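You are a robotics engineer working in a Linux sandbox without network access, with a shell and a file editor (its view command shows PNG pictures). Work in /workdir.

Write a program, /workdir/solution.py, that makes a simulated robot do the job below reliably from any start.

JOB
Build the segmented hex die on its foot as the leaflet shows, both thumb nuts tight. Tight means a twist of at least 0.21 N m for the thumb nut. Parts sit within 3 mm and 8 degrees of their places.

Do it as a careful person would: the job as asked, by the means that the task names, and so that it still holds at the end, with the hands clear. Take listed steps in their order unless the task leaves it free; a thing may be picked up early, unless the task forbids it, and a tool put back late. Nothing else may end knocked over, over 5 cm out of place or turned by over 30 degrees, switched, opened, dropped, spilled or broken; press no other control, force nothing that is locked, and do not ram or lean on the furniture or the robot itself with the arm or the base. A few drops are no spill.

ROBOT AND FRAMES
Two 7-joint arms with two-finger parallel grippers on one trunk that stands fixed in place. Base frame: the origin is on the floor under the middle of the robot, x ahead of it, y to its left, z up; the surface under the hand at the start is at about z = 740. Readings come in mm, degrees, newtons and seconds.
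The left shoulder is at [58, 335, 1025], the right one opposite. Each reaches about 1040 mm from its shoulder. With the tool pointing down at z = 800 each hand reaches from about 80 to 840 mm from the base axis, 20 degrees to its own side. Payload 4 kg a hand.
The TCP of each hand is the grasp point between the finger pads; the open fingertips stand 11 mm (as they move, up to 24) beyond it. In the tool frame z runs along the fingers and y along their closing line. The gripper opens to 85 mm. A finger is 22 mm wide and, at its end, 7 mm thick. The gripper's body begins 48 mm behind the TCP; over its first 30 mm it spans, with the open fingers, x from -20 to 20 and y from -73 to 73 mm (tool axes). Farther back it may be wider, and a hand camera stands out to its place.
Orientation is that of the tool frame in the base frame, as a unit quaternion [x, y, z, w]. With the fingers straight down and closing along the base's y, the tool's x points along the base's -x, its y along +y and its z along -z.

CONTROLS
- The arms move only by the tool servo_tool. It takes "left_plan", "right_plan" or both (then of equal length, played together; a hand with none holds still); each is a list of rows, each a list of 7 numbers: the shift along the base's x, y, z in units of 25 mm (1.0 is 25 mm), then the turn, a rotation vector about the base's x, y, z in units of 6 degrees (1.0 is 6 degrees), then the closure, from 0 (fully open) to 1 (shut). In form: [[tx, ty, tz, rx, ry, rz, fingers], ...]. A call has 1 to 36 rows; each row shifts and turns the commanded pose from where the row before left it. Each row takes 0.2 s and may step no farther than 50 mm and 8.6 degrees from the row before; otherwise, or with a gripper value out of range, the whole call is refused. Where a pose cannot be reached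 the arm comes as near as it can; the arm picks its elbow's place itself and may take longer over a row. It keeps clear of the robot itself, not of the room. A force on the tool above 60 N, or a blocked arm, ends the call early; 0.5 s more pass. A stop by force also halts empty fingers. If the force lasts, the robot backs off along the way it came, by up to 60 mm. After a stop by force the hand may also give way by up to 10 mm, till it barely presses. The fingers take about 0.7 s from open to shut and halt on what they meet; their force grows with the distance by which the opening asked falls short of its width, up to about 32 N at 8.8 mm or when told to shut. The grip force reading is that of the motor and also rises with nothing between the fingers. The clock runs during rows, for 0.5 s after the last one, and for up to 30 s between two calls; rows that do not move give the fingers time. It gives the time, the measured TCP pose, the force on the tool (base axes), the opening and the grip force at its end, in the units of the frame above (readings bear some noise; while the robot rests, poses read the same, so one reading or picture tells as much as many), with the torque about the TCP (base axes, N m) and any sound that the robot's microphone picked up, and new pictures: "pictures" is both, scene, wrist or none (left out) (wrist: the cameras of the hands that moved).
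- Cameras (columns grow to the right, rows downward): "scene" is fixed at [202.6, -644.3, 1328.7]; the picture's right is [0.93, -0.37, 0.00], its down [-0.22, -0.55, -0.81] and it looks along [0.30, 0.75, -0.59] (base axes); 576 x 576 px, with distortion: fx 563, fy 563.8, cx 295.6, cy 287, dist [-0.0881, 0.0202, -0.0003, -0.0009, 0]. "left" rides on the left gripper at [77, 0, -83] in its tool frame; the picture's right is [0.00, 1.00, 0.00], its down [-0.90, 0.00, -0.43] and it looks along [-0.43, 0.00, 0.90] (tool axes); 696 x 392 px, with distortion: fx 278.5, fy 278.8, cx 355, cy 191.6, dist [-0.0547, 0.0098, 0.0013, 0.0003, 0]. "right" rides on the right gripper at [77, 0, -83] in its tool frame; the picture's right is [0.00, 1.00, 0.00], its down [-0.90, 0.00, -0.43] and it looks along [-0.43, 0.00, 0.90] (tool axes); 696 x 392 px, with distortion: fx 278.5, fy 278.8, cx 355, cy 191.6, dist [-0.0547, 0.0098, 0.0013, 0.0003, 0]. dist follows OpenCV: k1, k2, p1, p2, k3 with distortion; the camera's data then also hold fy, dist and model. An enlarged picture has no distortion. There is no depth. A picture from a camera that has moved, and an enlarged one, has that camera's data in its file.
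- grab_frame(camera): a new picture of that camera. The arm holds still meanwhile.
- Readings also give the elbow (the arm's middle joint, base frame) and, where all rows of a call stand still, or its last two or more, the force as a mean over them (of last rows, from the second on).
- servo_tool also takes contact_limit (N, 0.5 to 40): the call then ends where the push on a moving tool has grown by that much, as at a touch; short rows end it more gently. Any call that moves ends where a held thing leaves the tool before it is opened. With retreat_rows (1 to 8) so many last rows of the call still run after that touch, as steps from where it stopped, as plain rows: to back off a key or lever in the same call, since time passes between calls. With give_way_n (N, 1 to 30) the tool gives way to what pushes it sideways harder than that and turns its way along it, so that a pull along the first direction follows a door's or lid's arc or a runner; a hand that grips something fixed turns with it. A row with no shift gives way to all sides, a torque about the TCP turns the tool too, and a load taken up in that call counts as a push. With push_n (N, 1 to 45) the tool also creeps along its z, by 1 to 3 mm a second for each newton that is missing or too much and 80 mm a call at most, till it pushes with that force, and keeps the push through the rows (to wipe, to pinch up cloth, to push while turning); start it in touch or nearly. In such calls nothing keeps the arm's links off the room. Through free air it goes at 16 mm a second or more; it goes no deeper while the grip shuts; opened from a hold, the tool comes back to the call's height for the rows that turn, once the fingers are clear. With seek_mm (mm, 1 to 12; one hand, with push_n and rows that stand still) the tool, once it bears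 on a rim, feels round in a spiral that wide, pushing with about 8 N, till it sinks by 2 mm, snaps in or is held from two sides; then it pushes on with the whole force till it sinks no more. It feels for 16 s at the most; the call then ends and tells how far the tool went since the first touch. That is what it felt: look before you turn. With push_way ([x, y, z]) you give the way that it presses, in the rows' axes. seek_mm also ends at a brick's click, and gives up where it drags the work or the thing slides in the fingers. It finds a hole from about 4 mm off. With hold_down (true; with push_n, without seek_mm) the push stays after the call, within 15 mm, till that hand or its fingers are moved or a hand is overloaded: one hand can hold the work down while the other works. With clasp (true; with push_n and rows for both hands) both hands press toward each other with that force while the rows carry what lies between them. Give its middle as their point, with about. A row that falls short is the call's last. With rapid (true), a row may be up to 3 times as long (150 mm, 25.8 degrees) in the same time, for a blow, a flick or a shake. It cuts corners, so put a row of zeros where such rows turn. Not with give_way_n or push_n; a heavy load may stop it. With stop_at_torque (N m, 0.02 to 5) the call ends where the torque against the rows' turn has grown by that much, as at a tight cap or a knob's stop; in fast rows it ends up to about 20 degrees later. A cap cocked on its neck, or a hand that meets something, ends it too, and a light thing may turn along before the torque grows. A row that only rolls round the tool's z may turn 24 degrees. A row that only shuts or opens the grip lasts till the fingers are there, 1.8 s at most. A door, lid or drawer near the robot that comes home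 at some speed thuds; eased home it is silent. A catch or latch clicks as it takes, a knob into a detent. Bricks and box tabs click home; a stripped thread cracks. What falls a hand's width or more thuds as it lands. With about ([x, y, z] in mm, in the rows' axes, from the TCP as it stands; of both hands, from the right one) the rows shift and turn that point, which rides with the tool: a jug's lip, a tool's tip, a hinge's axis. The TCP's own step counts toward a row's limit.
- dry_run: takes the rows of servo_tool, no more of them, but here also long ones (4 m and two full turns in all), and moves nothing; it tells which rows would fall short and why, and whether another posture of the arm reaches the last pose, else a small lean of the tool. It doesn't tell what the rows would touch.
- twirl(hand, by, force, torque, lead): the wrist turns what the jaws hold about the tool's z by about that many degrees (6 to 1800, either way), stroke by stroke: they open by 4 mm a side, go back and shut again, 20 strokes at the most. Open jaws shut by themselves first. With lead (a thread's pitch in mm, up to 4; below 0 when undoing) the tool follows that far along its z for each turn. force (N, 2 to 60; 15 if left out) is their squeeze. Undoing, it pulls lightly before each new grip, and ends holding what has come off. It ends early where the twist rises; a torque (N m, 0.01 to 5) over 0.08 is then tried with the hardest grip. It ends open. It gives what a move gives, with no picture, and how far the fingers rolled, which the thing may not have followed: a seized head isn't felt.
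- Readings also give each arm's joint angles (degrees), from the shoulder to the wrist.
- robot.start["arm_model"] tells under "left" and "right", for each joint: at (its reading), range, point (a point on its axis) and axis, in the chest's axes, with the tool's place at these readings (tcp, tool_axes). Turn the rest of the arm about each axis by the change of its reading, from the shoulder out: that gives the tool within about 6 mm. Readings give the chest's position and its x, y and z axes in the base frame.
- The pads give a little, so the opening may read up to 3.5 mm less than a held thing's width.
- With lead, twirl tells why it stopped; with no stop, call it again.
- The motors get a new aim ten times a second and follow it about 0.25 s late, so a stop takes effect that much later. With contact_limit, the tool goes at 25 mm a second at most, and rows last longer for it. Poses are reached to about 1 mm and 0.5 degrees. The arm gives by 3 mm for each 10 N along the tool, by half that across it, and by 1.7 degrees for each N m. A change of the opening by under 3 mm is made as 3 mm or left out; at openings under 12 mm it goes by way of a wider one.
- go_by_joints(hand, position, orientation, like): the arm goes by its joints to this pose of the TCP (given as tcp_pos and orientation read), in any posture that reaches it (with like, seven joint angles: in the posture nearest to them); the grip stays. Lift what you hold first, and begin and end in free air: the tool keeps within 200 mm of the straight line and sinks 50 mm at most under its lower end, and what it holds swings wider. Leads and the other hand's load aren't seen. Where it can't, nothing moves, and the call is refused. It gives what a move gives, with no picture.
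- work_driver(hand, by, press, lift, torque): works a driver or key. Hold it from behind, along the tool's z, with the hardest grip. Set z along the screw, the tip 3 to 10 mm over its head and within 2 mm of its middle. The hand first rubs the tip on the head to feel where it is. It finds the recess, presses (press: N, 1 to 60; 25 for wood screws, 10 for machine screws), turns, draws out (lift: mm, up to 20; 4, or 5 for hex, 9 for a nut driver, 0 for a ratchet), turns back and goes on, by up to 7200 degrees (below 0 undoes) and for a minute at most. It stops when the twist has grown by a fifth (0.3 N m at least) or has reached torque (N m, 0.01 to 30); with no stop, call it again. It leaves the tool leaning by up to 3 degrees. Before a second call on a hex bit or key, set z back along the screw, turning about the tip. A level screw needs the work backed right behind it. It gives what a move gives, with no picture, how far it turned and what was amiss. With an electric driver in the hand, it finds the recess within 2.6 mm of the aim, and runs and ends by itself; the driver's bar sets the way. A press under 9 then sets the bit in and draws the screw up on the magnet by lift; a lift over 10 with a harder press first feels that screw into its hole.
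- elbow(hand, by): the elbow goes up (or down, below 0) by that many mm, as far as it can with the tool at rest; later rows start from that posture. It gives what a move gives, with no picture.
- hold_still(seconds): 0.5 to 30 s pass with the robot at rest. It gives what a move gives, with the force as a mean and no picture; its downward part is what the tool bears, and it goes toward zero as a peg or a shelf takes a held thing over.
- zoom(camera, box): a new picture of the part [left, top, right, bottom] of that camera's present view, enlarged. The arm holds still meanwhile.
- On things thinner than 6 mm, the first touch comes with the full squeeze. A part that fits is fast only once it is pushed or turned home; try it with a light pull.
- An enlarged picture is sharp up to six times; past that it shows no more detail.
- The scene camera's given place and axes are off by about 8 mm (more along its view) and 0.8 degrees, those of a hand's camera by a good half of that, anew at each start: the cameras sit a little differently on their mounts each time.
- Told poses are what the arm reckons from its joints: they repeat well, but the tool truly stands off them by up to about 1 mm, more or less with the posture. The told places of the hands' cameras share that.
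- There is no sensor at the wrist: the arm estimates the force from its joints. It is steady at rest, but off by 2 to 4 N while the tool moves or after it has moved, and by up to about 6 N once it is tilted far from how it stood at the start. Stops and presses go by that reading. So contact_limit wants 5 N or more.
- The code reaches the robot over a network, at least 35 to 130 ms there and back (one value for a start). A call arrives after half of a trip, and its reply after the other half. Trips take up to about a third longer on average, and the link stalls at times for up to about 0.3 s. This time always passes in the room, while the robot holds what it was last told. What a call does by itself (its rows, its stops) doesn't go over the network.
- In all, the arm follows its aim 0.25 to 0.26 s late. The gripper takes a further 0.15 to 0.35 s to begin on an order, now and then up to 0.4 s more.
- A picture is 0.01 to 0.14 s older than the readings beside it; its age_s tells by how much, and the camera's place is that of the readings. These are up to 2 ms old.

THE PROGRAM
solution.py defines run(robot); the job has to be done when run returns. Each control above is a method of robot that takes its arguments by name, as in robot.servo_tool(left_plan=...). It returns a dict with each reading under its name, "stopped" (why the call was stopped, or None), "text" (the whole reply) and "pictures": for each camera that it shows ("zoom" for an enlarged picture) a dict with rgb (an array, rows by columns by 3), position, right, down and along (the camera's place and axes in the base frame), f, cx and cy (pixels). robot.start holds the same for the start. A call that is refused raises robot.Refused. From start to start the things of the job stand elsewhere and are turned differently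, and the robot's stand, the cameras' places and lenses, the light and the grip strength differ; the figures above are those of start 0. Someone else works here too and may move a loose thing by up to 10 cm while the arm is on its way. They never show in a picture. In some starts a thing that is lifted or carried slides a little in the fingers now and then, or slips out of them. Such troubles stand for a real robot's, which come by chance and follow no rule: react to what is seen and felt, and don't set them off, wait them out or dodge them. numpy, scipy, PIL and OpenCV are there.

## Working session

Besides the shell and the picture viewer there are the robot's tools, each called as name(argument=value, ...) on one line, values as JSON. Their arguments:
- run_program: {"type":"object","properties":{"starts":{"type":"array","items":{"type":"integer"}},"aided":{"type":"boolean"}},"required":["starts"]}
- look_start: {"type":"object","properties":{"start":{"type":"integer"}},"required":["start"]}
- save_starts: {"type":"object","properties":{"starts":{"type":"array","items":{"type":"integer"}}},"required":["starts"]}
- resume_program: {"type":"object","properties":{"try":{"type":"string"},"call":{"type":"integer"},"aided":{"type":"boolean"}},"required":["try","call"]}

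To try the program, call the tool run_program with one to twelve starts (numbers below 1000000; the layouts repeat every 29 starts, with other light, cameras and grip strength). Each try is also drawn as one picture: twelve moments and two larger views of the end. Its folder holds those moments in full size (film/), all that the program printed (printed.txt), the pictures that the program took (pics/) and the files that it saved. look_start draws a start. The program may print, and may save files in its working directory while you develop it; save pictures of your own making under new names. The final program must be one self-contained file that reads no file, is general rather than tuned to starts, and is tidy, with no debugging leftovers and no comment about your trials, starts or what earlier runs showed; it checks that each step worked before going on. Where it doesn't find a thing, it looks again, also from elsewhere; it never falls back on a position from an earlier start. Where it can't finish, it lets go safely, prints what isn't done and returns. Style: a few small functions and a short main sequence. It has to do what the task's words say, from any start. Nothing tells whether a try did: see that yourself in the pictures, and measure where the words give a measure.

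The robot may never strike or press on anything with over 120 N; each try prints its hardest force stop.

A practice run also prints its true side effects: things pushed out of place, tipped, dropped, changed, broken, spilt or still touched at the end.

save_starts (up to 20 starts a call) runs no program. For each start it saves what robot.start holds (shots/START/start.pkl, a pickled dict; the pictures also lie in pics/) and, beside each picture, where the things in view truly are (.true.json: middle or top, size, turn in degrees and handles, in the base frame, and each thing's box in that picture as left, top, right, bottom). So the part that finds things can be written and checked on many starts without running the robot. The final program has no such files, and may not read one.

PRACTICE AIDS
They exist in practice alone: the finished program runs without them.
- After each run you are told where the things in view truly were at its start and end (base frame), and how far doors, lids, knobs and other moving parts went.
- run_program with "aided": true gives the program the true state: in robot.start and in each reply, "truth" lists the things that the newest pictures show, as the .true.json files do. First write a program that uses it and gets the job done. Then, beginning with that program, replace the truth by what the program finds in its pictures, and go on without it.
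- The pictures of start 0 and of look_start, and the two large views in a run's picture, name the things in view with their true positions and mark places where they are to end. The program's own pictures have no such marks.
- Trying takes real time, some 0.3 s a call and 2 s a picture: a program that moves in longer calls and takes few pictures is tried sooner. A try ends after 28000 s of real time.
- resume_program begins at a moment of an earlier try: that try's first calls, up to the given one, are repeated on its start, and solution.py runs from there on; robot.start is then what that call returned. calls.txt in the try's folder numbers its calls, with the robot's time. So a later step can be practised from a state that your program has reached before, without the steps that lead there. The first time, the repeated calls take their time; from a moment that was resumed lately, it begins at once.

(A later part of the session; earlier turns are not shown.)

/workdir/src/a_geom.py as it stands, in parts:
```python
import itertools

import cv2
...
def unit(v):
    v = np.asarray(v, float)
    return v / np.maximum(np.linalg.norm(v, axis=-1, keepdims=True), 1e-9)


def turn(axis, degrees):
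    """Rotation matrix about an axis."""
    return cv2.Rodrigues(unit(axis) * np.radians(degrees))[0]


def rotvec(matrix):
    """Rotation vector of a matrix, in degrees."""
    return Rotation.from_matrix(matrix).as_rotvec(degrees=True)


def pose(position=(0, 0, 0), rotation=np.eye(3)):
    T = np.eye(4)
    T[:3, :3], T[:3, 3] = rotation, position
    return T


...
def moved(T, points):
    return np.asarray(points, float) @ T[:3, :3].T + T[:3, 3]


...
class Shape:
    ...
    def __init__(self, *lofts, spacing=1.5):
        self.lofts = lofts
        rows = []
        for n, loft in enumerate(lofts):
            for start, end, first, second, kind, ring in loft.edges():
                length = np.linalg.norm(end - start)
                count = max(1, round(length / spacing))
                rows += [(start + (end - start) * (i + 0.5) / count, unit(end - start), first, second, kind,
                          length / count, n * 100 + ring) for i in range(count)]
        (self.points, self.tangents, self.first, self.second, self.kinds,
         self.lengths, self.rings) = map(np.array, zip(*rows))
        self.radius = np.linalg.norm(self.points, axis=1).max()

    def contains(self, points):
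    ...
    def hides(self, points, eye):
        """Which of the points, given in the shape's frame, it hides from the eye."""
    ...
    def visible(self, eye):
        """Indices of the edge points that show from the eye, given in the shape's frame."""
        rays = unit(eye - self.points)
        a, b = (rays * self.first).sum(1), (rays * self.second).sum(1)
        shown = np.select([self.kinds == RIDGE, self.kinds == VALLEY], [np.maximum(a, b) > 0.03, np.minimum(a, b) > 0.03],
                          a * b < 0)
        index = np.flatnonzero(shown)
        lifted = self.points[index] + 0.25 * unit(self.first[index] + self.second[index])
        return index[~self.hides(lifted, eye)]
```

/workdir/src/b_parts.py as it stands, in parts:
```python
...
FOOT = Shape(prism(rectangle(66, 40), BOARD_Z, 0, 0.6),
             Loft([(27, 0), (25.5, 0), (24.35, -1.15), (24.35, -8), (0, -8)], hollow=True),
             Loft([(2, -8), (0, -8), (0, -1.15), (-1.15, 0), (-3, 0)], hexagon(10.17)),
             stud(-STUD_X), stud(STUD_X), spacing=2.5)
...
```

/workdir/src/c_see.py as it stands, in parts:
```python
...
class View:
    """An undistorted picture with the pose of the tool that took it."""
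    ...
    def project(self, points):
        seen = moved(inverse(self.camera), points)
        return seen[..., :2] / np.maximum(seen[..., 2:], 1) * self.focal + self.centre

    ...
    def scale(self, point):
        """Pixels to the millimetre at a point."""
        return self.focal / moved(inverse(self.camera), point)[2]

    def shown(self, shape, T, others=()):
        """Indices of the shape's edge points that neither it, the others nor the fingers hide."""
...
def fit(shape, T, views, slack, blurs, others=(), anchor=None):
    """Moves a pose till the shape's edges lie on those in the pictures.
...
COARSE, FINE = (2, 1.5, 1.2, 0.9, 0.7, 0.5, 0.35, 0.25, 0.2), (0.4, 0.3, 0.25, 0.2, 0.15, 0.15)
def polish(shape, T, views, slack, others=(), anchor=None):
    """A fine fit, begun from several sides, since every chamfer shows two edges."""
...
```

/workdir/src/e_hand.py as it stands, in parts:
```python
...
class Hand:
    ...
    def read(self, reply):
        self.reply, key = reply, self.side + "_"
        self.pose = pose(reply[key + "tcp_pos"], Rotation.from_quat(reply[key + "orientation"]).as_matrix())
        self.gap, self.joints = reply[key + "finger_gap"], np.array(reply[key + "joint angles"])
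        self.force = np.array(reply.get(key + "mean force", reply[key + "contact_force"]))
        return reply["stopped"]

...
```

run_program(starts=[0,1,4,5,6,8,12,17], aided=true)

```text
start 0: the program ran to its end; ended at 252 s after 102 calls; force stops 0; side effects: none; picture: runs/007_start0/film.png
truly, at the start (base frame, mm): carbide segment middle [522.0, -196.0, 770.0], turned 18.0 degrees; carbide segment middle [586.0, -105.0, 770.0], turned -34.0 degrees; carbide segment middle [574.0, -26.0, 770.0], turned -117.0 degrees; carbide segment middle [439.0, 34.0, 770.0], turned -95.0 degrees; carbide segment middle [398.0, -241.0, 758.0], turned -60.0 degrees; carbide segment middle [572.0, -258.0, 747.0], turned 2.0 degrees; stress ring middle [506.0, 358.0, 763.0], turned 152.0 degrees; hexagon setting bar middle [573.0, 158.0, 782.0], turned -147.0 degrees; face washer middle [407.0, 349.0, 756.0], turned 4.0 degrees; clamp plate middle [593.0, 260.0, 764.0], turned -90.0 degrees; thumb nut middle [431.0, -51.0, 760.0], turned 53.0 degrees; thumb nut middle [624.0, 30.0, 760.0], turned 46.0 degrees; die foot middle [505.0, 60.0, 794.0], turned -90.0 degrees; hex die board middle [505.0, 60.0, 750.0], turned -90.0 degrees; hex die leaflet middle [793.0, 10.0, 873.0], turned -86.0 degrees
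truly, at the end (base frame, mm): carbide segment middle [522.0, -196.0, 770.0], turned 18.0 degrees; carbide segment middle [586.0, -105.0, 770.0], turned -34.0 degrees; carbide segment middle [574.0, -26.0, 770.0], turned -117.0 degrees; carbide segment middle [439.0, 34.0, 770.0], turned -95.0 degrees; carbide segment middle [398.0, -241.0, 758.0], turned -60.0 degrees; carbide segment middle [572.0, -258.0, 747.0], turned 2.0 degrees; stress ring middle [506.0, 358.0, 763.0], turned 152.0 degrees; hexagon setting bar middle [573.0, 158.0, 782.0], turned -147.0 degrees; face washer middle [407.0, 349.0, 756.0], turned 4.0 degrees; clamp plate middle [593.0, 260.0, 764.0], turned -90.0 degrees; thumb nut middle [431.0, -51.0, 760.0], turned 53.0 degrees; thumb nut middle [624.0, 30.0, 760.0], turned 46.0 degrees; die foot middle [505.0, 60.0, 794.0], turned -90.0 degrees; hex die board middle [505.0, 60.0, 750.0], turned -90.0 degrees
right touch 799.8 [ 0.4 -1.3  2.2] 0.0 
left touch 799.8 [ 0.2 -0.8 -1.9] 0.0 clock: 183.7
left_tcp_pos: [504.4, 59.9, 799.8]
left_orientation: [-0.173, 0.985, 0.0, 0.001]
left_contact_force: [0.2, -0.8, -1.9]
left_torque: [0.31, 0.02, -0.15]
left_finger_gap: 0.0
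left_finger_force: 22.1
left_joint angles: [18.5, 46.5, -21.4, 89.1, 20.9, 48.3, 112.2]
left_elbow: [350.0, 239.0,
real 375.91176176071167 143.9

start 1: the program ran to its end; ended at 249 s after 98 calls; force stops 0; side effects: none; picture: runs/007_start1/film.png
truly, at the start (base frame, mm): carbide segment middle [250.0, -302.0, 747.0], turned -72.0 degrees; carbide segment middle [335.0, 102.0, 770.0], turned 162.0 degrees; carbide segment middle [296.0, -17.0, 770.0], turned 83.0 degrees; carbide segment middle [566.0, -41.0, 747.0], turned -54.0 degrees; carbide segment middle [283.0, -210.0, 770.0], turned -90.0 degrees; carbide segment middle [513.0, -247.0, 770.0], turned 48.0 degrees; stress ring middle [409.0, 238.0, 765.0], turned -176.0 degrees; hexagon setting bar middle [319.0, 47.0, 782.0], turned 69.0 degrees; face washer middle [301.0, -107.0, 756.0], turned 97.0 degrees; clamp plate middle [493.0, 160.0, 764.0], turned -90.0 degrees; thumb nut middle [265.0, 96.0, 750.0], turned 62.0 degrees; thumb nut middle [513.0, 5.0, 760.0], turned 151.0 degrees; die foot middle [405.0, -40.0, 794.0], turned -90.0 degrees; hex die board middle [405.0, -40.0, 750.0], turned -90.0 degrees; hex die leaflet middle [684.0, -71.0, 873.0], turned -86.0 degrees
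truly, at the end (base frame, mm): carbide segment middle [250.0, -302.0, 747.0], turned -72.0 degrees; carbide segment middle [335.0, 102.0, 770.0], turned 162.0 degrees; carbide segment middle [296.0, -17.0, 770.0], turned 83.0 degrees; carbide segment middle [566.0, -41.0, 747.0], turned -54.0 degrees; carbide segment middle [283.0, -210.0, 770.0], turned -90.0 degrees; carbide segment middle [513.0, -247.0, 770.0], turned 48.0 degrees; stress ring middle [409.0, 238.0, 765.0], turned -176.0 degrees; hexagon setting bar middle [319.0, 47.0, 782.0], turned 69.0 degrees; face washer middle [301.0, -107.0, 756.0], turned 96.0 degrees; clamp plate middle [493.0, 160.0, 764.0], turned -90.0 degrees; thumb nut middle [265.0, 96.0, 750.0], turned 62.0 degrees; thumb nut middle [513.0, 5.0, 760.0], turned 151.0 degrees; die foot middle [405.0, -40.0, 794.0], turned -90.0 degrees; hex die board middle [405.0, -40.0, 750.0], turned -90.0 degrees; hex die leaflet middle [684.0, -71.0, 873.0], turned -86.0 degrees; cloth middle [526.0, -720.0, 761.0], its own corners [[436.0, -805.0, 750.0], [436.0, -699.0, 747.0], [604.0, -715.0, 741.0], [538.0, -823.0, 746.0]], 23% lying open
right touch 799.9 [ 1.5 -1.   3.9] 0.0 
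unreachable right [ 250. -302.  910.]
unreachable right [ 250. -302.  910.]
left touch 799.1 [-0.1  0.1 -0.5] 0.0 clock: 161.4
left_tcp_pos: [404.9, -40.5, 799.1]
left_orientation: [-0.174, 0.985, -0.001, 0.0]
left_contact_force: [-0.1, 0.1, -0.5]
left_torque: [-0.02, -0.02, -0.1]
left_finger_gap: 0.0
left_finger_force: 33.8
left_joint angles: [33.1, 45.4, -22.8, 92.3, 22.2, 46.7, 94.9]
left_elbow: [313.0, 172.
real 380.95578694343567 120.1

start 4: the program ran to its end; ended at 261 s after 102 calls; force stops 0; side effects: none; picture: runs/007_start4/film.png
truly, at the start (base frame, mm): carbide segment middle [565.0, 109.0, 770.0], turned 80.0 degrees; carbide segment middle [475.0, -50.0, 770.0], turned -98.0 degrees; carbide segment middle [539.0, -127.0, 770.0], turned 69.0 degrees; carbide segment middle [484.0, -262.0, 748.0], turned -160.0 degrees; carbide segment middle [460.0, -86.0, 770.0], turned 101.0 degrees; carbide segment middle [541.0, 22.0, 770.0], turned -94.0 degrees; stress ring middle [338.0, 111.0, 765.0], turned 115.0 degrees; hexagon setting bar middle [551.0, -43.0, 782.0], turned 98.0 degrees; face washer middle [427.0, 331.0, 756.0], turned 132.0 degrees; clamp plate middle [543.0, 260.0, 764.0], turned -90.0 degrees; thumb nut middle [329.0, 1.0, 760.0], turned -150.0 degrees; thumb nut middle [309.0, 269.0, 754.0], turned 88.0 degrees; die foot middle [455.0, 60.0, 794.0], turned -90.0 degrees; hex die leaflet middle [757.0, 8.0, 873.0], turned -97.0 degrees; hex die board middle [455.0, 60.0, 750.0], turned -90.0 degrees
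truly, at the end (base frame, mm): carbide segment middle [565.0, 109.0, 770.0], turned 80.0 degrees; carbide segment middle [475.0, -50.0, 770.0], turned -98.0 degrees; carbide segment middle [539.0, -127.0, 770.0], turned 69.0 degrees; carbide segment middle [484.0, -262.0, 748.0], turned -160.0 degrees; carbide segment middle [460.0, -86.0, 770.0], turned 101.0 degrees; carbide segment middle [541.0, 22.0, 770.0], turned -94.0 degrees; stress ring middle [338.0, 111.0, 765.0], turned 115.0 degrees; hexagon setting bar middle [551.0, -43.0, 782.0], turned 98.0 degrees; face washer middle [427.0, 331.0, 756.0], turned 132.0 degrees; clamp plate middle [543.0, 260.0, 764.0], turned -90.0 degrees; thumb nut middle [329.0, 1.0, 760.0], turned -150.0 degrees; thumb nut middle [309.0, 269.0, 754.0], turned 88.0 degrees; die foot middle [455.0, 60.0, 794.0], turned -90.0 degrees; hex die board middle [455.0, 60.0, 750.0], turned -90.0 degrees; cloth middle [576.0, -620.0, 761.0], its own corners [[486.0, -705.0, 750.0], [486.0, -599.0, 747.0], [654.0, -615.0, 741.0], [588.0, -723.0, 746.0]], 23% lying open
right touch 799.3 [-0.3 -0.1  2.5] 0.0 
left touch 799.6 [0.  0.9 1.9] 0.0 clock: 179.6
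left_tcp_pos: [454.9, 60.0, 799.6]
left_orientation: [-0.175, 0.984, -0.001, 0.0]
left_contact_force: [0.0, 0.9, 1.9]
left_torque: [-0.26, -0.01, 0.17]
left_finger_gap: 0.0
left_finger_force: 22.2
left_joint angles: [19.6, 42.8, -22.9, 98.1, 22.4, 43.5, 106.4]
left_elbow: [330.0, 240.0,
real 372.4687750339508 139.3

start 5: the program ran to its end; ended at 243 s after 92 calls; force stops 0; side effects: none; picture: runs/007_start5/film.png
truly, at the start (base frame, mm): carbide segment middle [466.0, -75.0, 770.0], turned 142.0 degrees; carbide segment middle [584.0, -365.0, 770.0], turned -23.0 degrees; carbide segment middle [646.0, -293.0, 770.0], turned 152.0 degrees; carbide segment middle [464.0, -221.0, 770.0], turned -49.0 degrees; carbide segment middle [616.0, -406.0, 747.0], turned -5.0 degrees; carbide segment middle [563.0, -211.0, 770.0], turned 72.0 degrees; stress ring middle [411.0, 110.0, 761.0], turned -130.0 degrees; hexagon setting bar middle [389.0, -257.0, 750.0], turned -93.0 degrees; face washer middle [496.0, 186.0, 756.0], turned -3.0 degrees; clamp plate middle [643.0, 110.0, 764.0], turned -90.0 degrees; thumb nut middle [694.0, -256.0, 752.0], turned 94.0 degrees; thumb nut middle [661.0, -46.0, 760.0], turned -57.0 degrees; die foot middle [555.0, -90.0, 794.0], turned -90.0 degrees; hex die board middle [555.0, -90.0, 750.0], turned -90.0 degrees
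truly, at the end (base frame, mm): carbide segment middle [466.0, -75.0, 770.0], turned 142.0 degrees; carbide segment middle [584.0, -365.0, 770.0], turned -23.0 degrees; carbide segment middle [646.0, -293.0, 770.0], turned 152.0 degrees; carbide segment middle [464.0, -221.0, 770.0], turned -49.0 degrees; carbide segment middle [616.0, -406.0, 747.0], turned -5.0 degrees; carbide segment middle [563.0, -211.0, 770.0], turned 72.0 degrees; stress ring middle [411.0, 110.0, 761.0], turned -130.0 degrees; hexagon setting bar middle [389.0, -257.0, 750.0], turned -93.0 degrees; face washer middle [496.0, 186.0, 756.0], turned -3.0 degrees; clamp plate middle [643.0, 110.0, 764.0], turned -90.0 degrees; thumb nut middle [694.0, -256.0, 752.0], turned 94.0 degrees; thumb nut middle [661.0, -46.0, 760.0], turned -57.0 degrees; die foot middle [555.0, -90.0, 794.0], turned -90.0 degrees; hex die board middle [555.0, -90.0, 750.0], turned -90.0 degrees
right touch 799.9 [-0.1 -1.6  1.4] 0.0 
left touch 800.3 [1.6 1.5 1.1] 0.0 clock: 191.5
left_tcp_pos: [554.9, -89.9, 800.3]
left_orientation: [-0.173, 0.985, 0.0, 0.0]
left_contact_force: [1.6, 1.5, 1.1]
left_torque: [-0.27, 0.34, 0.08]
left_finger_gap: 0.0
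left_finger_force: 25.6
left_joint angles: [33.3, 60.9, -17.9, 54.3, 17.0, 67.0, 111.0]
left_elbow: [370.0, 133.0, 12
unreachable left [ 502.  -40. 1141.]
unreachable left [ 608.  110. 1141.]
unreachable left [661. -46. 910.]
unreachable left [661. -46. 910.]
real 364.982284784317 151.1

start 6: the program ran to its end; ended at 270 s after 102 calls; force stops 0; side effects: none; picture: runs/007_start6/film.png
truly, at the start (base frame, mm): carbide segment middle [424.0, -213.0, 770.0], turned 95.0 degrees; carbide segment middle [562.0, -172.0, 770.0], turned -162.0 degrees; carbide segment middle [343.0, 49.0, 770.0], turned 82.0 degrees; carbide segment middle [352.0, 143.0, 770.0], turned 92.0 degrees; carbide segment middle [549.0, 46.0, 770.0], turned -113.0 degrees; carbide segment middle [457.0, -59.0, 770.0], turned -97.0 degrees; stress ring middle [380.0, 195.0, 765.0], turned -90.0 degrees; hexagon setting bar middle [353.0, -164.0, 782.0], turned -110.0 degrees; face washer middle [351.0, 357.0, 754.0], turned -124.0 degrees; clamp plate middle [543.0, 260.0, 764.0], turned -90.0 degrees; thumb nut middle [381.0, -3.0, 760.0], turned -15.0 degrees; thumb nut middle [415.0, 360.0, 750.0], turned 10.0 degrees; die foot middle [455.0, 60.0, 794.0], turned -90.0 degrees; hex die board middle [455.0, 60.0, 750.0], turned -90.0 degrees; hex die leaflet middle [742.0, 160.0, 873.0], turned -88.0 degrees
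truly, at the end (base frame, mm): carbide segment middle [424.0, -213.0, 770.0], turned 95.0 degrees; carbide segment middle [562.0, -172.0, 770.0], turned -162.0 degrees; carbide segment middle [343.0, 49.0, 770.0], turned 82.0 degrees; carbide segment middle [352.0, 143.0, 770.0], turned 92.0 degrees; carbide segment middle [549.0, 46.0, 770.0], turned -113.0 degrees; carbide segment middle [457.0, -59.0, 770.0], turned -97.0 degrees; stress ring middle [380.0, 195.0, 765.0], turned -90.0 degrees; hexagon setting bar middle [353.0, -164.0, 782.0], turned -110.0 degrees; face washer middle [351.0, 357.0, 754.0], turned -124.0 degrees; clamp plate middle [543.0, 260.0, 764.0], turned -90.0 degrees; thumb nut middle [381.0, -3.0, 760.0], turned -15.0 degrees; thumb nut middle [415.0, 360.0, 750.0], turned 10.0 degrees; die foot middle [455.0, 60.0, 794.0], turned -90.0 degrees; hex die board middle [455.0, 60.0, 750.0], turned -90.0 degrees; hex die leaflet middle [742.0, 160.0, 873.0], turned -88.0 degrees; cloth middle [576.0, -620.0, 761.0], its own corners [[486.0, -705.0, 750.0], [486.0, -599.0, 747.0], [654.0, -615.0, 741.0], [588.0, -723.0, 746.0]], 23% lying open
right touch 799.4 [ 0.6 -0.6  0.4] 0.0 
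left touch 799.9 [ 0.2  0.  -0.9] 0.0 clock: 192.0
left_tcp_pos: [454.5, 60.5, 799.9]
left_orientation: [-0.173, 0.985, -0.001, 0.0]
left_contact_force: [0.2, 0.0, -0.9]
left_torque: [0.12, 0.13, 0.08]
left_finger_gap: 0.0
left_finger_force: 29.7
left_joint angles: [19.3, 42.9, -23.3, 98.2, 22.9, 43.7, 106.2]
left_elbow: [330.0, 241.1, 
real 375.1777036190033 151.8

start 8: the program ran to its end; ended at 251 s after 102 calls; force stops 0; side effects: none; picture: runs/007_start8/film.png
truly, at the start (base frame, mm): carbide segment middle [536.0, -39.0, 770.0], turned 159.0 degrees; carbide segment middle [533.0, -131.0, 770.0], turned 14.0 degrees; carbide segment middle [616.0, -148.0, 748.0], turned -115.0 degrees; carbide segment middle [609.0, -244.0, 747.0], turned 89.0 degrees; carbide segment middle [330.0, -131.0, 770.0], turned -8.0 degrees; carbide segment middle [502.0, -183.0, 770.0], turned -21.0 degrees; stress ring middle [339.0, 17.0, 765.0], turned 83.0 degrees; hexagon setting bar middle [544.0, -191.0, 782.0], turned 163.0 degrees; face washer middle [419.0, 74.0, 756.0], turned -28.0 degrees; clamp plate middle [543.0, 110.0, 764.0], turned -90.0 degrees; thumb nut middle [356.0, 216.0, 754.0], turned -1.0 degrees; thumb nut middle [291.0, 79.0, 748.0], turned -82.0 degrees; die foot middle [455.0, -90.0, 794.0], turned -90.0 degrees; hex die leaflet middle [733.0, -171.0, 873.0], turned -91.0 degrees; hex die board middle [455.0, -90.0, 750.0], turned -90.0 degrees
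truly, at the end (base frame, mm): carbide segment middle [536.0, -39.0, 770.0], turned 159.0 degrees; carbide segment middle [533.0, -131.0, 770.0], turned 14.0 degrees; carbide segment middle [616.0, -148.0, 748.0], turned -115.0 degrees; carbide segment middle [609.0, -244.0, 747.0], turned 89.0 degrees; carbide segment middle [330.0, -131.0, 770.0], turned -8.0 degrees; carbide segment middle [502.0, -183.0, 770.0], turned -21.0 degrees; stress ring middle [339.0, 17.0, 765.0], turned 83.0 degrees; hexagon setting bar middle [544.0, -191.0, 782.0], turned 163.0 degrees; face washer middle [419.0, 74.0, 756.0], turned -28.0 degrees; clamp plate middle [543.0, 110.0, 764.0], turned -90.0 degrees; thumb nut middle [356.0, 216.0, 754.0], turned -1.0 degrees; thumb nut middle [291.0, 79.0, 748.0], turned -82.0 degrees; die foot middle [455.0, -90.0, 794.0], turned -90.0 degrees; hex die board middle [455.0, -90.0, 750.0], turned -90.0 degrees
right touch 800.1 [-1.9 -0.6  0.5] 0.0 
left touch 800.0 [-0.9 -1.5  2.8] 0.0 clock: 172.8
left_tcp_pos: [454.8, -90.3, 800.0]
left_orientation: [-0.174, 0.985, 0.0, 0.0]
left_contact_force: [-0.9, -1.5, 2.8]
left_torque: [0.07, -0.02, 0.21]
left_finger_gap: 0.0
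left_finger_force: 27.3
left_joint angles: [36.7, 52.0, -19.3, 75.4, 18.4, 55.6, 100.5]
left_elbow: [327.9, 136.9, 
real 370.94475841522217 132.5

start 12: the program ran to its end; ended at 258 s after 102 calls; force stops 0; side effects: none; picture: runs/007_start12/film.png
truly, at the start (base frame, mm): carbide segment middle [596.0, -91.0, 758.0], turned -145.0 degrees; carbide segment middle [541.0, 20.0, 770.0], turned 113.0 degrees; carbide segment middle [301.0, -197.0, 747.0], turned 91.0 degrees; carbide segment middle [295.0, -6.0, 748.0], turned -82.0 degrees; carbide segment middle [515.0, -297.0, 770.0], turned -147.0 degrees; carbide segment middle [394.0, -291.0, 770.0], turned 124.0 degrees; stress ring middle [404.0, 141.0, 765.0], turned 33.0 degrees; hexagon setting bar middle [483.0, -368.0, 750.0], turned 83.0 degrees; face washer middle [374.0, -108.0, 756.0], turned -94.0 degrees; clamp plate middle [543.0, 160.0, 764.0], turned -90.0 degrees; thumb nut middle [311.0, 199.0, 751.0], turned -64.0 degrees; thumb nut middle [535.0, -36.0, 760.0], turned 46.0 degrees; hex die leaflet middle [742.0, 54.0, 873.0], turned -85.0 degrees; die foot middle [455.0, -40.0, 794.0], turned -90.0 degrees; hex die board middle [455.0, -40.0, 750.0], turned -90.0 degrees
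truly, at the end (base frame, mm): carbide segment middle [596.0, -91.0, 758.0], turned -145.0 degrees; carbide segment middle [541.0, 20.0, 770.0], turned 113.0 degrees; carbide segment middle [301.0, -197.0, 747.0], turned 91.0 degrees; carbide segment middle [295.0, -6.0, 748.0], turned -82.0 degrees; carbide segment middle [515.0, -297.0, 770.0], turned -147.0 degrees; carbide segment middle [394.0, -291.0, 770.0], turned 124.0 degrees; stress ring middle [404.0, 141.0, 765.0], turned 33.0 degrees; hexagon setting bar middle [483.0, -368.0, 750.0], turned 83.0 degrees; face washer middle [374.0, -108.0, 756.0], turned -94.0 degrees; clamp plate middle [543.0, 160.0, 764.0], turned -90.0 degrees; thumb nut middle [311.0, 199.0, 751.0], turned -64.0 degrees; thumb nut middle [535.0, -36.0, 760.0], turned 46.0 degrees; die foot middle [455.0, -40.0, 794.0], turned -90.0 degrees; hex die board middle [455.0, -40.0, 750.0], turned -90.0 degrees
right touch 799.3 [-0.6 -0.6  1.7] 0.0 
left touch 800.3 [-0.6  0.2  3.3] 0.0 clock: 178.1
left_tcp_pos: [455.0, -39.8, 800.3]
left_orientation: [-0.173, 0.985, -0.001, 0.001]
left_contact_force: [-0.6, 0.2, 3.3]
left_torque: [0.15, 0.07, 0.08]
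left_finger_gap: 0.0
left_finger_force: 14.8
left_joint angles: [31.2, 48.4, -20.8, 84.3, 20.0, 50.9, 101.8]
left_elbow: [331.0, 173.
real 374.83915305137634 137.5

start 17: the program ran to its end; ended at 254 s after 99 calls; force stops 0; side effects: none; picture: runs/007_start17/film.png
truly, at the start (base frame, mm): carbide segment middle [536.0, -368.0, 770.0], turned -81.0 degrees; carbide segment middle [602.0, -109.0, 770.0], turned -56.0 degrees; carbide segment middle [516.0, -310.0, 770.0], turned -83.0 degrees; carbide segment middle [536.0, 12.0, 770.0], turned 84.0 degrees; carbide segment middle [354.0, -327.0, 747.0], turned 142.0 degrees; carbide segment middle [597.0, -400.0, 770.0], turned 151.0 degrees; stress ring middle [514.0, 109.0, 765.0], turned -21.0 degrees; hexagon setting bar middle [587.0, -241.0, 782.0], turned 59.0 degrees; face washer middle [372.0, -92.0, 755.0], turned 35.0 degrees; clamp plate middle [593.0, 60.0, 764.0], turned -90.0 degrees; thumb nut middle [360.0, -25.0, 751.0], turned -132.0 degrees; thumb nut middle [395.0, -160.0, 760.0], turned -171.0 degrees; die foot middle [505.0, -140.0, 794.0], turned -90.0 degrees; hex die board middle [505.0, -140.0, 750.0], turned -90.0 degrees
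truly, at the end (base frame, mm): carbide segment middle [536.0, -368.0, 770.0], turned -81.0 degrees; carbide segment middle [602.0, -109.0, 770.0], turned -56.0 degrees; carbide segment middle [516.0, -310.0, 770.0], turned -83.0 degrees; carbide segment middle [536.0, 12.0, 770.0], turned 84.0 degrees; carbide segment middle [354.0, -327.0, 747.0], turned 142.0 degrees; carbide segment middle [597.0, -400.0, 770.0], turned 151.0 degrees; stress ring middle [514.0, 109.0, 765.0], turned -21.0 degrees; hexagon setting bar middle [587.0, -241.0, 782.0], turned 59.0 degrees; face washer middle [372.0, -92.0, 755.0], turned 35.0 degrees; clamp plate middle [593.0, 60.0, 764.0], turned -90.0 degrees; thumb nut middle [360.0, -25.0, 751.0], turned -132.0 degrees; thumb nut middle [395.0, -160.0, 760.0], turned -171.0 degrees; die foot middle [505.0, -140.0, 794.0], turned -90.0 degrees; hex die board middle [505.0, -140.0, 750.0], turned -90.0 degrees; hex die leaflet middle [795.0, -38.0, 873.0], turned -95.0 degrees
right touch 799.8 [-3.2  1.3  1.3] 0.0 
left touch 799.5 [ 1.2 -1.   1.5] 0.0 clock: 179.0
left_tcp_pos: [505.4, -140.1, 799.5]
left_orientation: [-0.174, 0.985, -0.001, 0.0]
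left_contact_force: [1.2, -1.0, 1.5]
left_torque: [0.2, 0.29, -0.13]
left_finger_gap: 0.0
left_finger_force: 15.6
left_joint angles: [39.3, 60.8, -18.3, 54.9, 17.4, 66.5, 104.4]
left_elbow: [346.9, 102.1
unreachable left [ 452.  -90. 1141.]
real 357.5799095630646 137.6
```

```bash
cd /workdir && cat > tmp/lib.py <<'EOF'
import pickle, glob, time, sys, json
import os
for _f in sorted(glob.glob('/workdir/src/*.py')): exec(compile(open(_f).read(),_f,'exec'))
np.set_printoptions(precision=2,suppress=True,linewidth=200)
def load(run): return pickle.load(open(f'/workdir/runs/{run}/log.pkl','rb'))
def mkview(e,mount=None): return View(e['pic'],e['tool'],e['mount'] if mount is None else mount,e['gap'])
def mont(ims,name,cols=2):
    h,w=max(i.shape[0] for i in ims),max(i.shape[1] for i in ims); rows=(len(ims)+cols-1)//cols; o=np.zeros((rows*h,cols*w,3),np.uint8)
    for k,i in enumerate(ims): o[k//cols*h:k//cols*h+i.shape[0],k%cols*w:k%cols*w+i.shape[1]]=i
    cv2.imwrite(name,o[...,::-1])
def draw(v,items,sc=1,im=None,col=(255,0,0)):
    im=cv2.resize(v.rgb,None,fx=sc,fy=sc,interpolation=cv2.INTER_CUBIC) if im is None else im
    for S,T in items:
        idx=v.shown(S,T)
        for u,w in v.project(moved(T,S.points[idx])): cv2.circle(im,(int(round((u+.5)*sc*4-2)),int(round((w+.5)*sc*4-2))),2,col,-1,cv2.LINE_AA,2)
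    return im
def crop(v,im,p,mm,size=230):
    sc=im.shape[1]/v.rgb.shape[1]; u=(v.project(np.array(p,float))+.5)*sc-.5; k=size/(mm*v.scale(p)*sc)
    return cv2.warpAffine(im,np.array([[k,0,size/2-k*u[0]],[0,k,size/2-k*u[1]]]),(size,size),flags=cv2.INTER_CUBIC)
EOF
python3 -c "
exec(open('tmp/lib.py').read())
L=load('007_start8'); mont([e['pic']['rgb'] for e in L if e['tag']=='sur'],'tmp/a.png',2)
"
```

```text
(no output)
```

View /workdir/tmp/a.png

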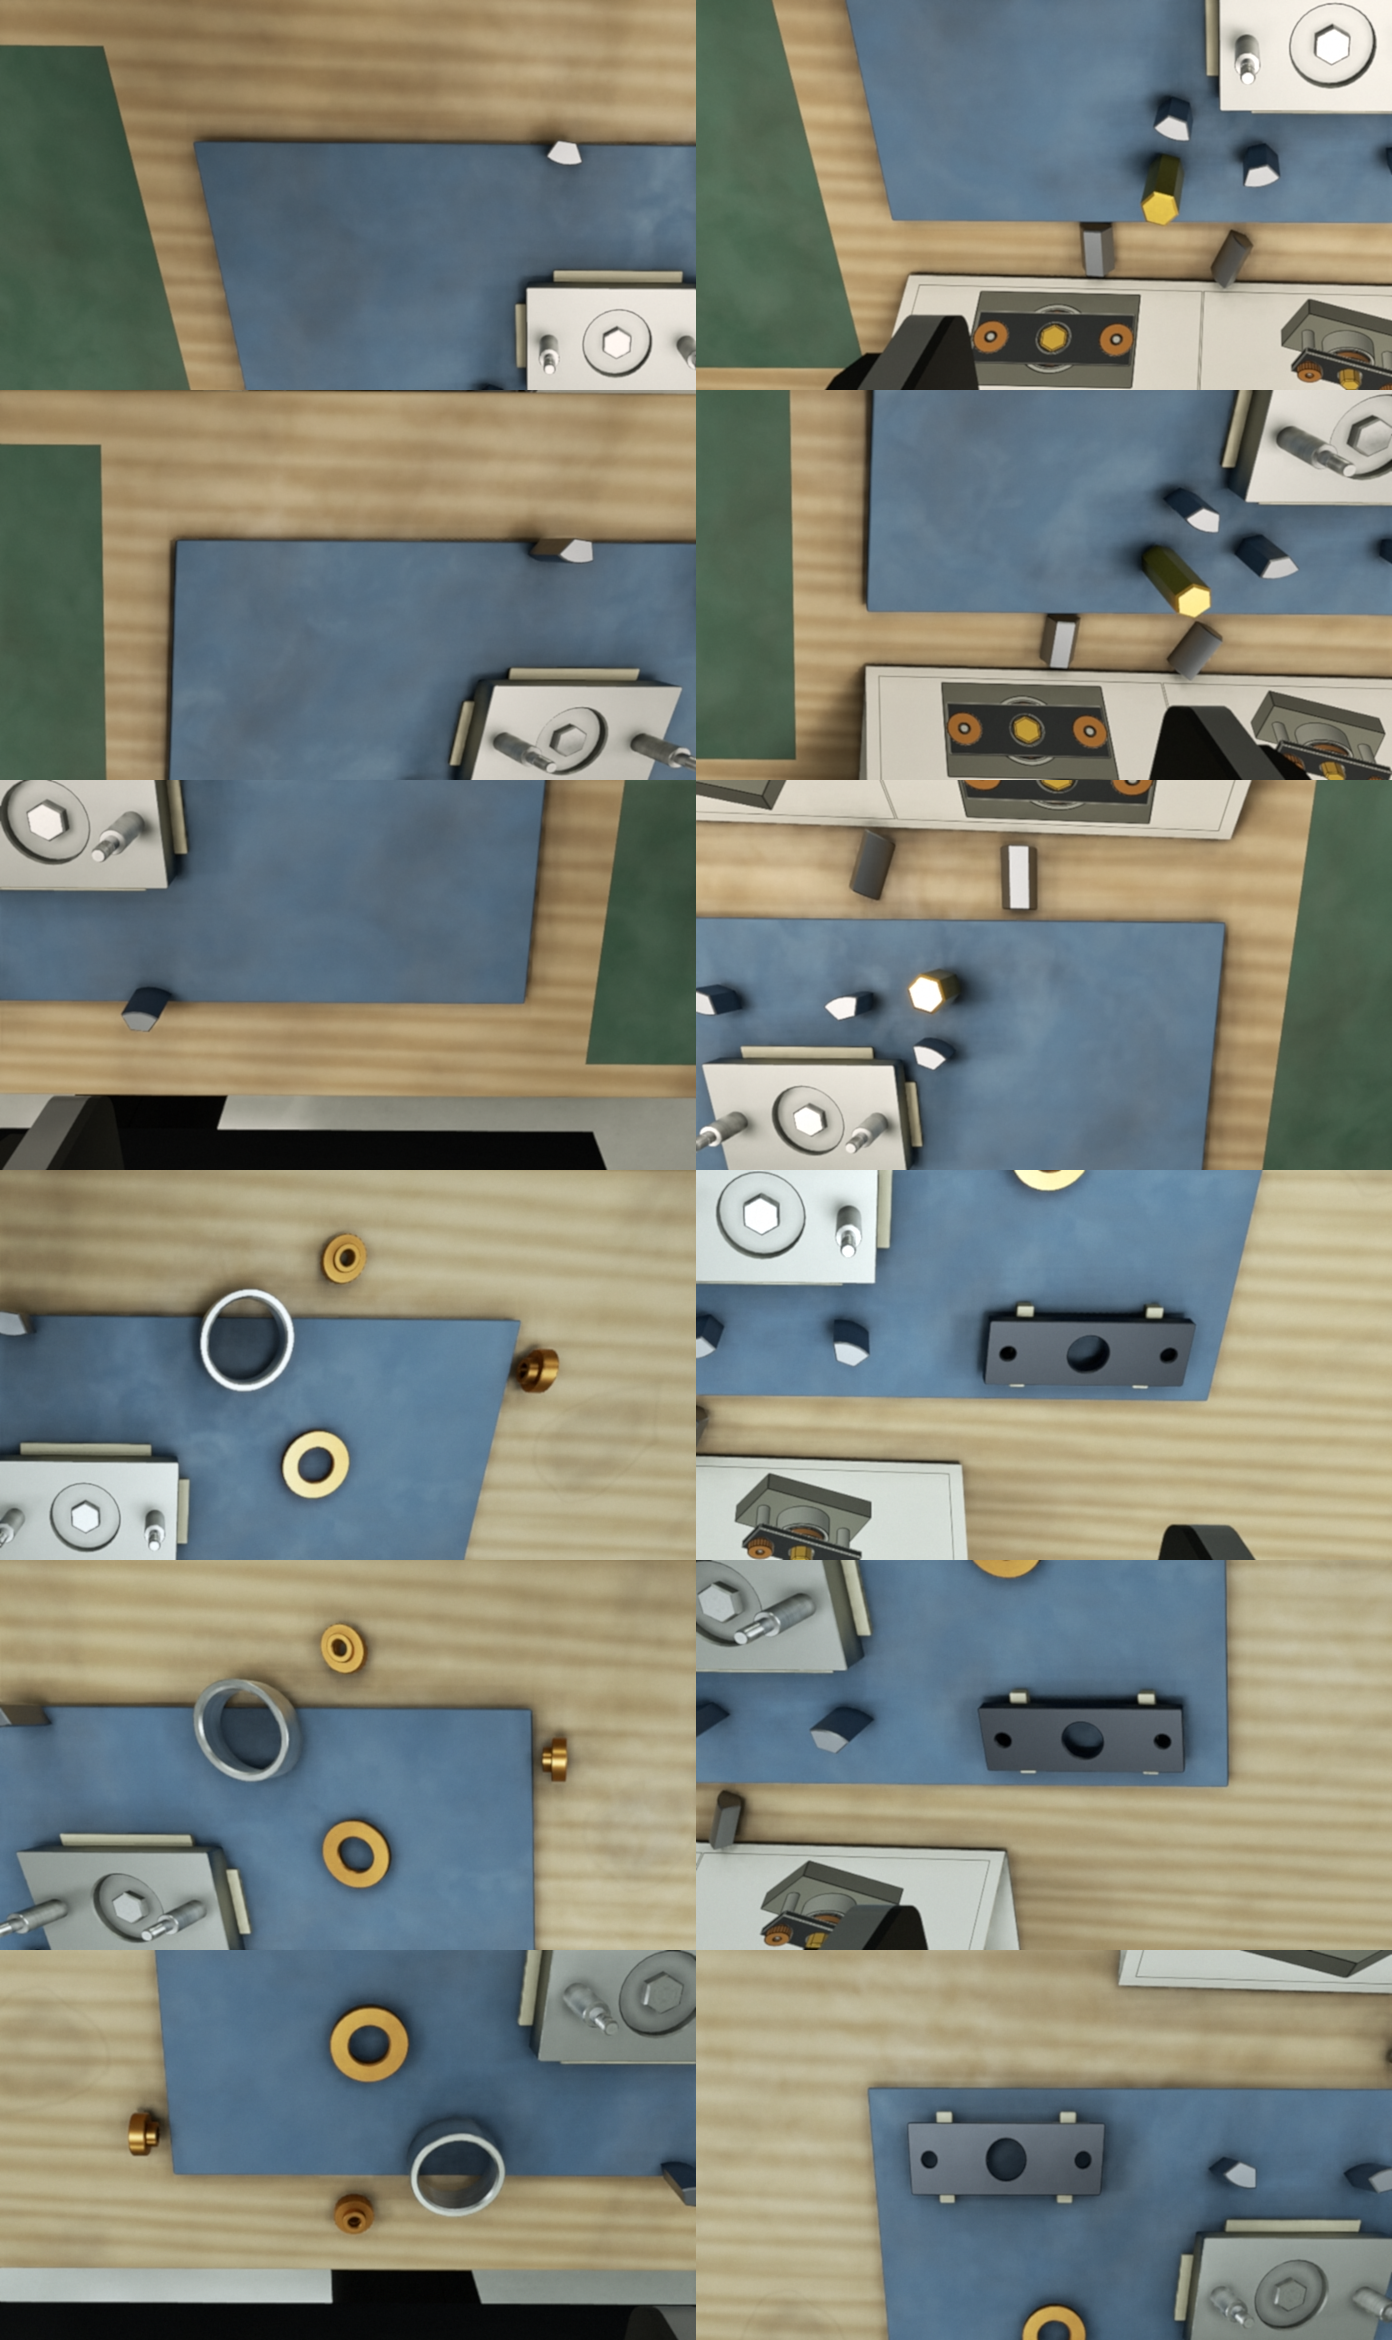

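```bash
cd /workdir && python3 - <<'EOF'
import re
s=open('src/a_geom.py').read()
s=s.replace("import itertools\n","import functools\nimport itertools\n")
s=s.replace('''        return index[~self.hides(lifted, eye)]
''','''        return index[~self.hides(lifted, eye)]

    def sketch(self, eye):
        """A thinned set of the edge points that show from about that side."""
        key = tuple(np.round(unit(eye) * 9))
        if key not in self.sketches:
            index = self.visible(unit(key) * 400)
            cells = np.round(np.c_[self.points[index] / 4, np.abs(self.tangents[index]) * 1.4])
            self.sketches[key] = index[np.unique(cells, axis=0, return_index=True)[1]]
        return self.sketches[key]
''')
s=s.replace('''        self.radius = np.linalg.norm(self.points, axis=1).max()
''','''        self.radius, self.sketches = np.linalg.norm(self.points, axis=1).max(), {}
''')
open('src/a_geom.py','w').write(s)
EOF
cat > tmp/t1.py <<'EOF'
exec(open('tmp/lib.py').read())
FREE=np.array([8,8,8,3,3,5.])
for st in (0,1,4,5,6,8,12,17):
    L=load(f'007_start{st}'); tr=L[-1]['things']; f=np.array([t for t in tr if t['name']=='die foot'][0]['centre'])-[0,0,18]
    F0=pose(f,turn(Z,-90)); ims=[]
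    for side in('right','left'):
        V=[mkview(e) for e in L if e['tag']=='cal' and e['side']==side]; t0=time.time()
        for v in V:
            T=fit(FOOT,F0,[v],FREE,(4,4,3,2.5)+COARSE); T,sc=polish(FOOT,T,[v],FREE,anchor=F0)
            print(st,side,T[:3,3]-f,rotvec(T[:3,:3]@F0[:3,:3].T),np.array(sc),'%.3f'%v.faint); ims.append(draw(v,[(FOOT,T)]))
        print(time.time()-t0)
    if st==6: mont(ims[:6],'tmp/a.png')
    if st==6: break
EOF
python3 tmp/t1.py
```

```text
0 right [-1.87 -1.84  1.37] [-0.4  -0.11  0.03] [941.78   0.74] 0.019
0 right [1.46 2.54 1.67] [ 0.19 -0.09  0.16] [882.41   0.71] 0.017
0 right [ 2.09 -0.58  2.18] [ 0.34 -0.29  0.1 ] [885.48   0.73] 0.023
0 right [-0.57  3.06  2.35] [-0.09  0.28  0.13] [802.73   0.67] 0.021
0 right [-2.28 -1.17  2.37] [-0.41 -0.12  0.03] [918.02   0.73] 0.022
1.5294380187988281
0 left [ 2.58 -2.21 -2.22] [-0.11 -0.31  0.03] [948.84   0.75] 0.012
0 left [-1.21  2.58 -2.49] [0.03 0.27 0.04] [849.33   0.69] 0.012
0 left [-1.9   0.09 -2.15] [-0.46  0.25  0.04] [782.47   0.67] 0.017
0 left [ 2.07  2.15 -1.71] [0.32 0.11 0.03] [918.26   0.72] 0.015
0 left [ 1.68 -2.06 -1.76] [-0.15 -0.36 -0.02] [928.38   0.73] 0.015
1.5521984100341797
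1 right [1.15 5.51 3.6 ] [ 0.18 -0.06  0.24] [867.91   0.7 ] 0.012
1 right [-2.99 -5.54  3.96] [-0.36 -0.29  0.31] [778.6    0.66] 0.013
1 right [-5.91 -0.74  4.42] [0.1  0.23 0.2 ] [762.89   0.66] 0.019
1 right [ 2.58 -3.7   4.28] [-0.4  -0.06  0.33] [735.63   0.63] 0.017
1 right [0.82 5.27 4.55] [0.21 0.06 0.26] [838.27   0.69] 0.014
1.4943389892578125
1 left [-4.93 -0.55 -3.59] [0.27 0.34 0.52] [921.6    0.73] 0.021
1 left [ 3.77 -0.32 -3.85] [-0.18 -0.03  0.51] [780.66   0.66] 0.025
1 left [ 0.79  4.14 -2.54] [ 0.13 -0.03  0.5 ] [646.35   0.61] 0.032
1 left [ 2.14 -3.55 -3.05] [-0.08  0.27  0.54] [851.28   0.69] 0.032
1 left [-4.81 -0.65 -3.1 ] [0.29 0.09 0.54] [899.67   0.72] 0.027
1.514122724533081
4 right [ 0.32 -0.91 -6.26] [-0.06  0.    0.05] [877.45   0.71] 0.026
4 right [ 1.26  1.33 -5.85] [ 0.16 -0.4   0.11] [829.89   0.68] 0.026
4 right [ 1.89 -0.34 -5.51] [ 0.32 -0.16  0.01] [825.29   0.69] 0.033
4 right [ 0.54  0.48 -5.45] [0.05 0.07 0.1 ] [750.05   0.64] 0.033
4 right [ 0.32 -1.13 -5.22] [0.01 0.09 0.04] [909.21   0.72] 0.028
1.4589378833770752
4 left [-2.11  5.25  1.1 ] [0.89 0.01 0.21] [803.51   0.67] 0.024
4 left [ 3.1  -4.54  0.84] [-0.76 -0.39  0.26] [668.31   0.6 ] 0.025
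4 left [3.77 0.95 0.91] [-0.75 -0.69  0.24] [589.14   0.58] 0.034
4 left [-1.25 -3.35  1.71] [-0.44  0.45  0.27] [765.17   0.65] 0.030
4 left [-2.58  3.5   1.68] [0.9  0.05 0.18] [759.65   0.64] 0.029
1.4536547660827637
5 right [-0.49  0.11  4.42] [-0.11  0.43 -0.14] [903.09   0.72] 0.015
5 right [ 0.11 -0.94  4.99] [-0.37 -0.63 -0.09] [855.38   0.7 ] 0.015
5 right [-0.32 -0.25  5.14] [-0.35 -0.02 -0.12] [867.91   0.71] 0.020
5 right [ 0.18 -0.34  5.14] [-0.09 -0.26 -0.04] [830.57   0.68] 0.019
5 right [-0.09  0.15  5.29] [-0.04  0.54 -0.14] [941.25   0.74] 0.018
1.4868199825286865
5 left [-7.87 -3.17  9.05] [-0.1   0.17  0.23] [856.52   0.7 ] 0.021
5 left [8.32 4.05 8.43] [-0.13 -0.09  0.27] [729.73   0.63] 0.024
5 left [1.36 9.43 9.06] [-0.1   0.09  0.24] [636.09   0.62] 0.030
5 left [ 7.71 -4.42  9.12] [-0.14 -0.05  0.26] [767.49   0.65] 0.029
5 left [-7.47 -2.8   9.15] [-0.04  0.02  0.23] [797.7    0.66] 0.027
1.393310785293579
6 right [-0.32 -3.65 -2.31] [ 0.08  0.81 -0.38] [775.35   0.65] 0.014
6 right [-1.5   3.86 -2.17] [-0.15 -0.73 -0.32] [729.5    0.63] 0.014
6 right [ 1.73  2.76 -1.8 ] [-0.05 -0.   -0.44] [644.41   0.6 ] 0.021
6 right [-4.58  0.79 -1.65] [ 0.16 -0.28 -0.36] [656.08   0.59] 0.020
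6 right [ 0.33 -3.87 -1.29] [ 0.13  0.53 -0.36] [763.45   0.65] 0.015
1.4215798377990723
6 left [-2.57 -6.28  6.93] [ 0.16 -0.22 -0.01] [828.4    0.68] 0.014
6 left [2.87 6.14 6.61] [-0.17 -0.15  0.01] [735.72   0.64] 0.016
6 left [-4.22  5.8   7.49] [-0.27 -0.    0.01] [705.82   0.65] 0.020
6 left [7.37 0.24 7.8 ] [0.13 0.02 0.  ] [793.25   0.66] 0.020
6 left [-3.26 -6.88  7.85] [ 0.15 -0.12 -0.05] [790.87   0.66] 0.017
1.4028737545013428
```

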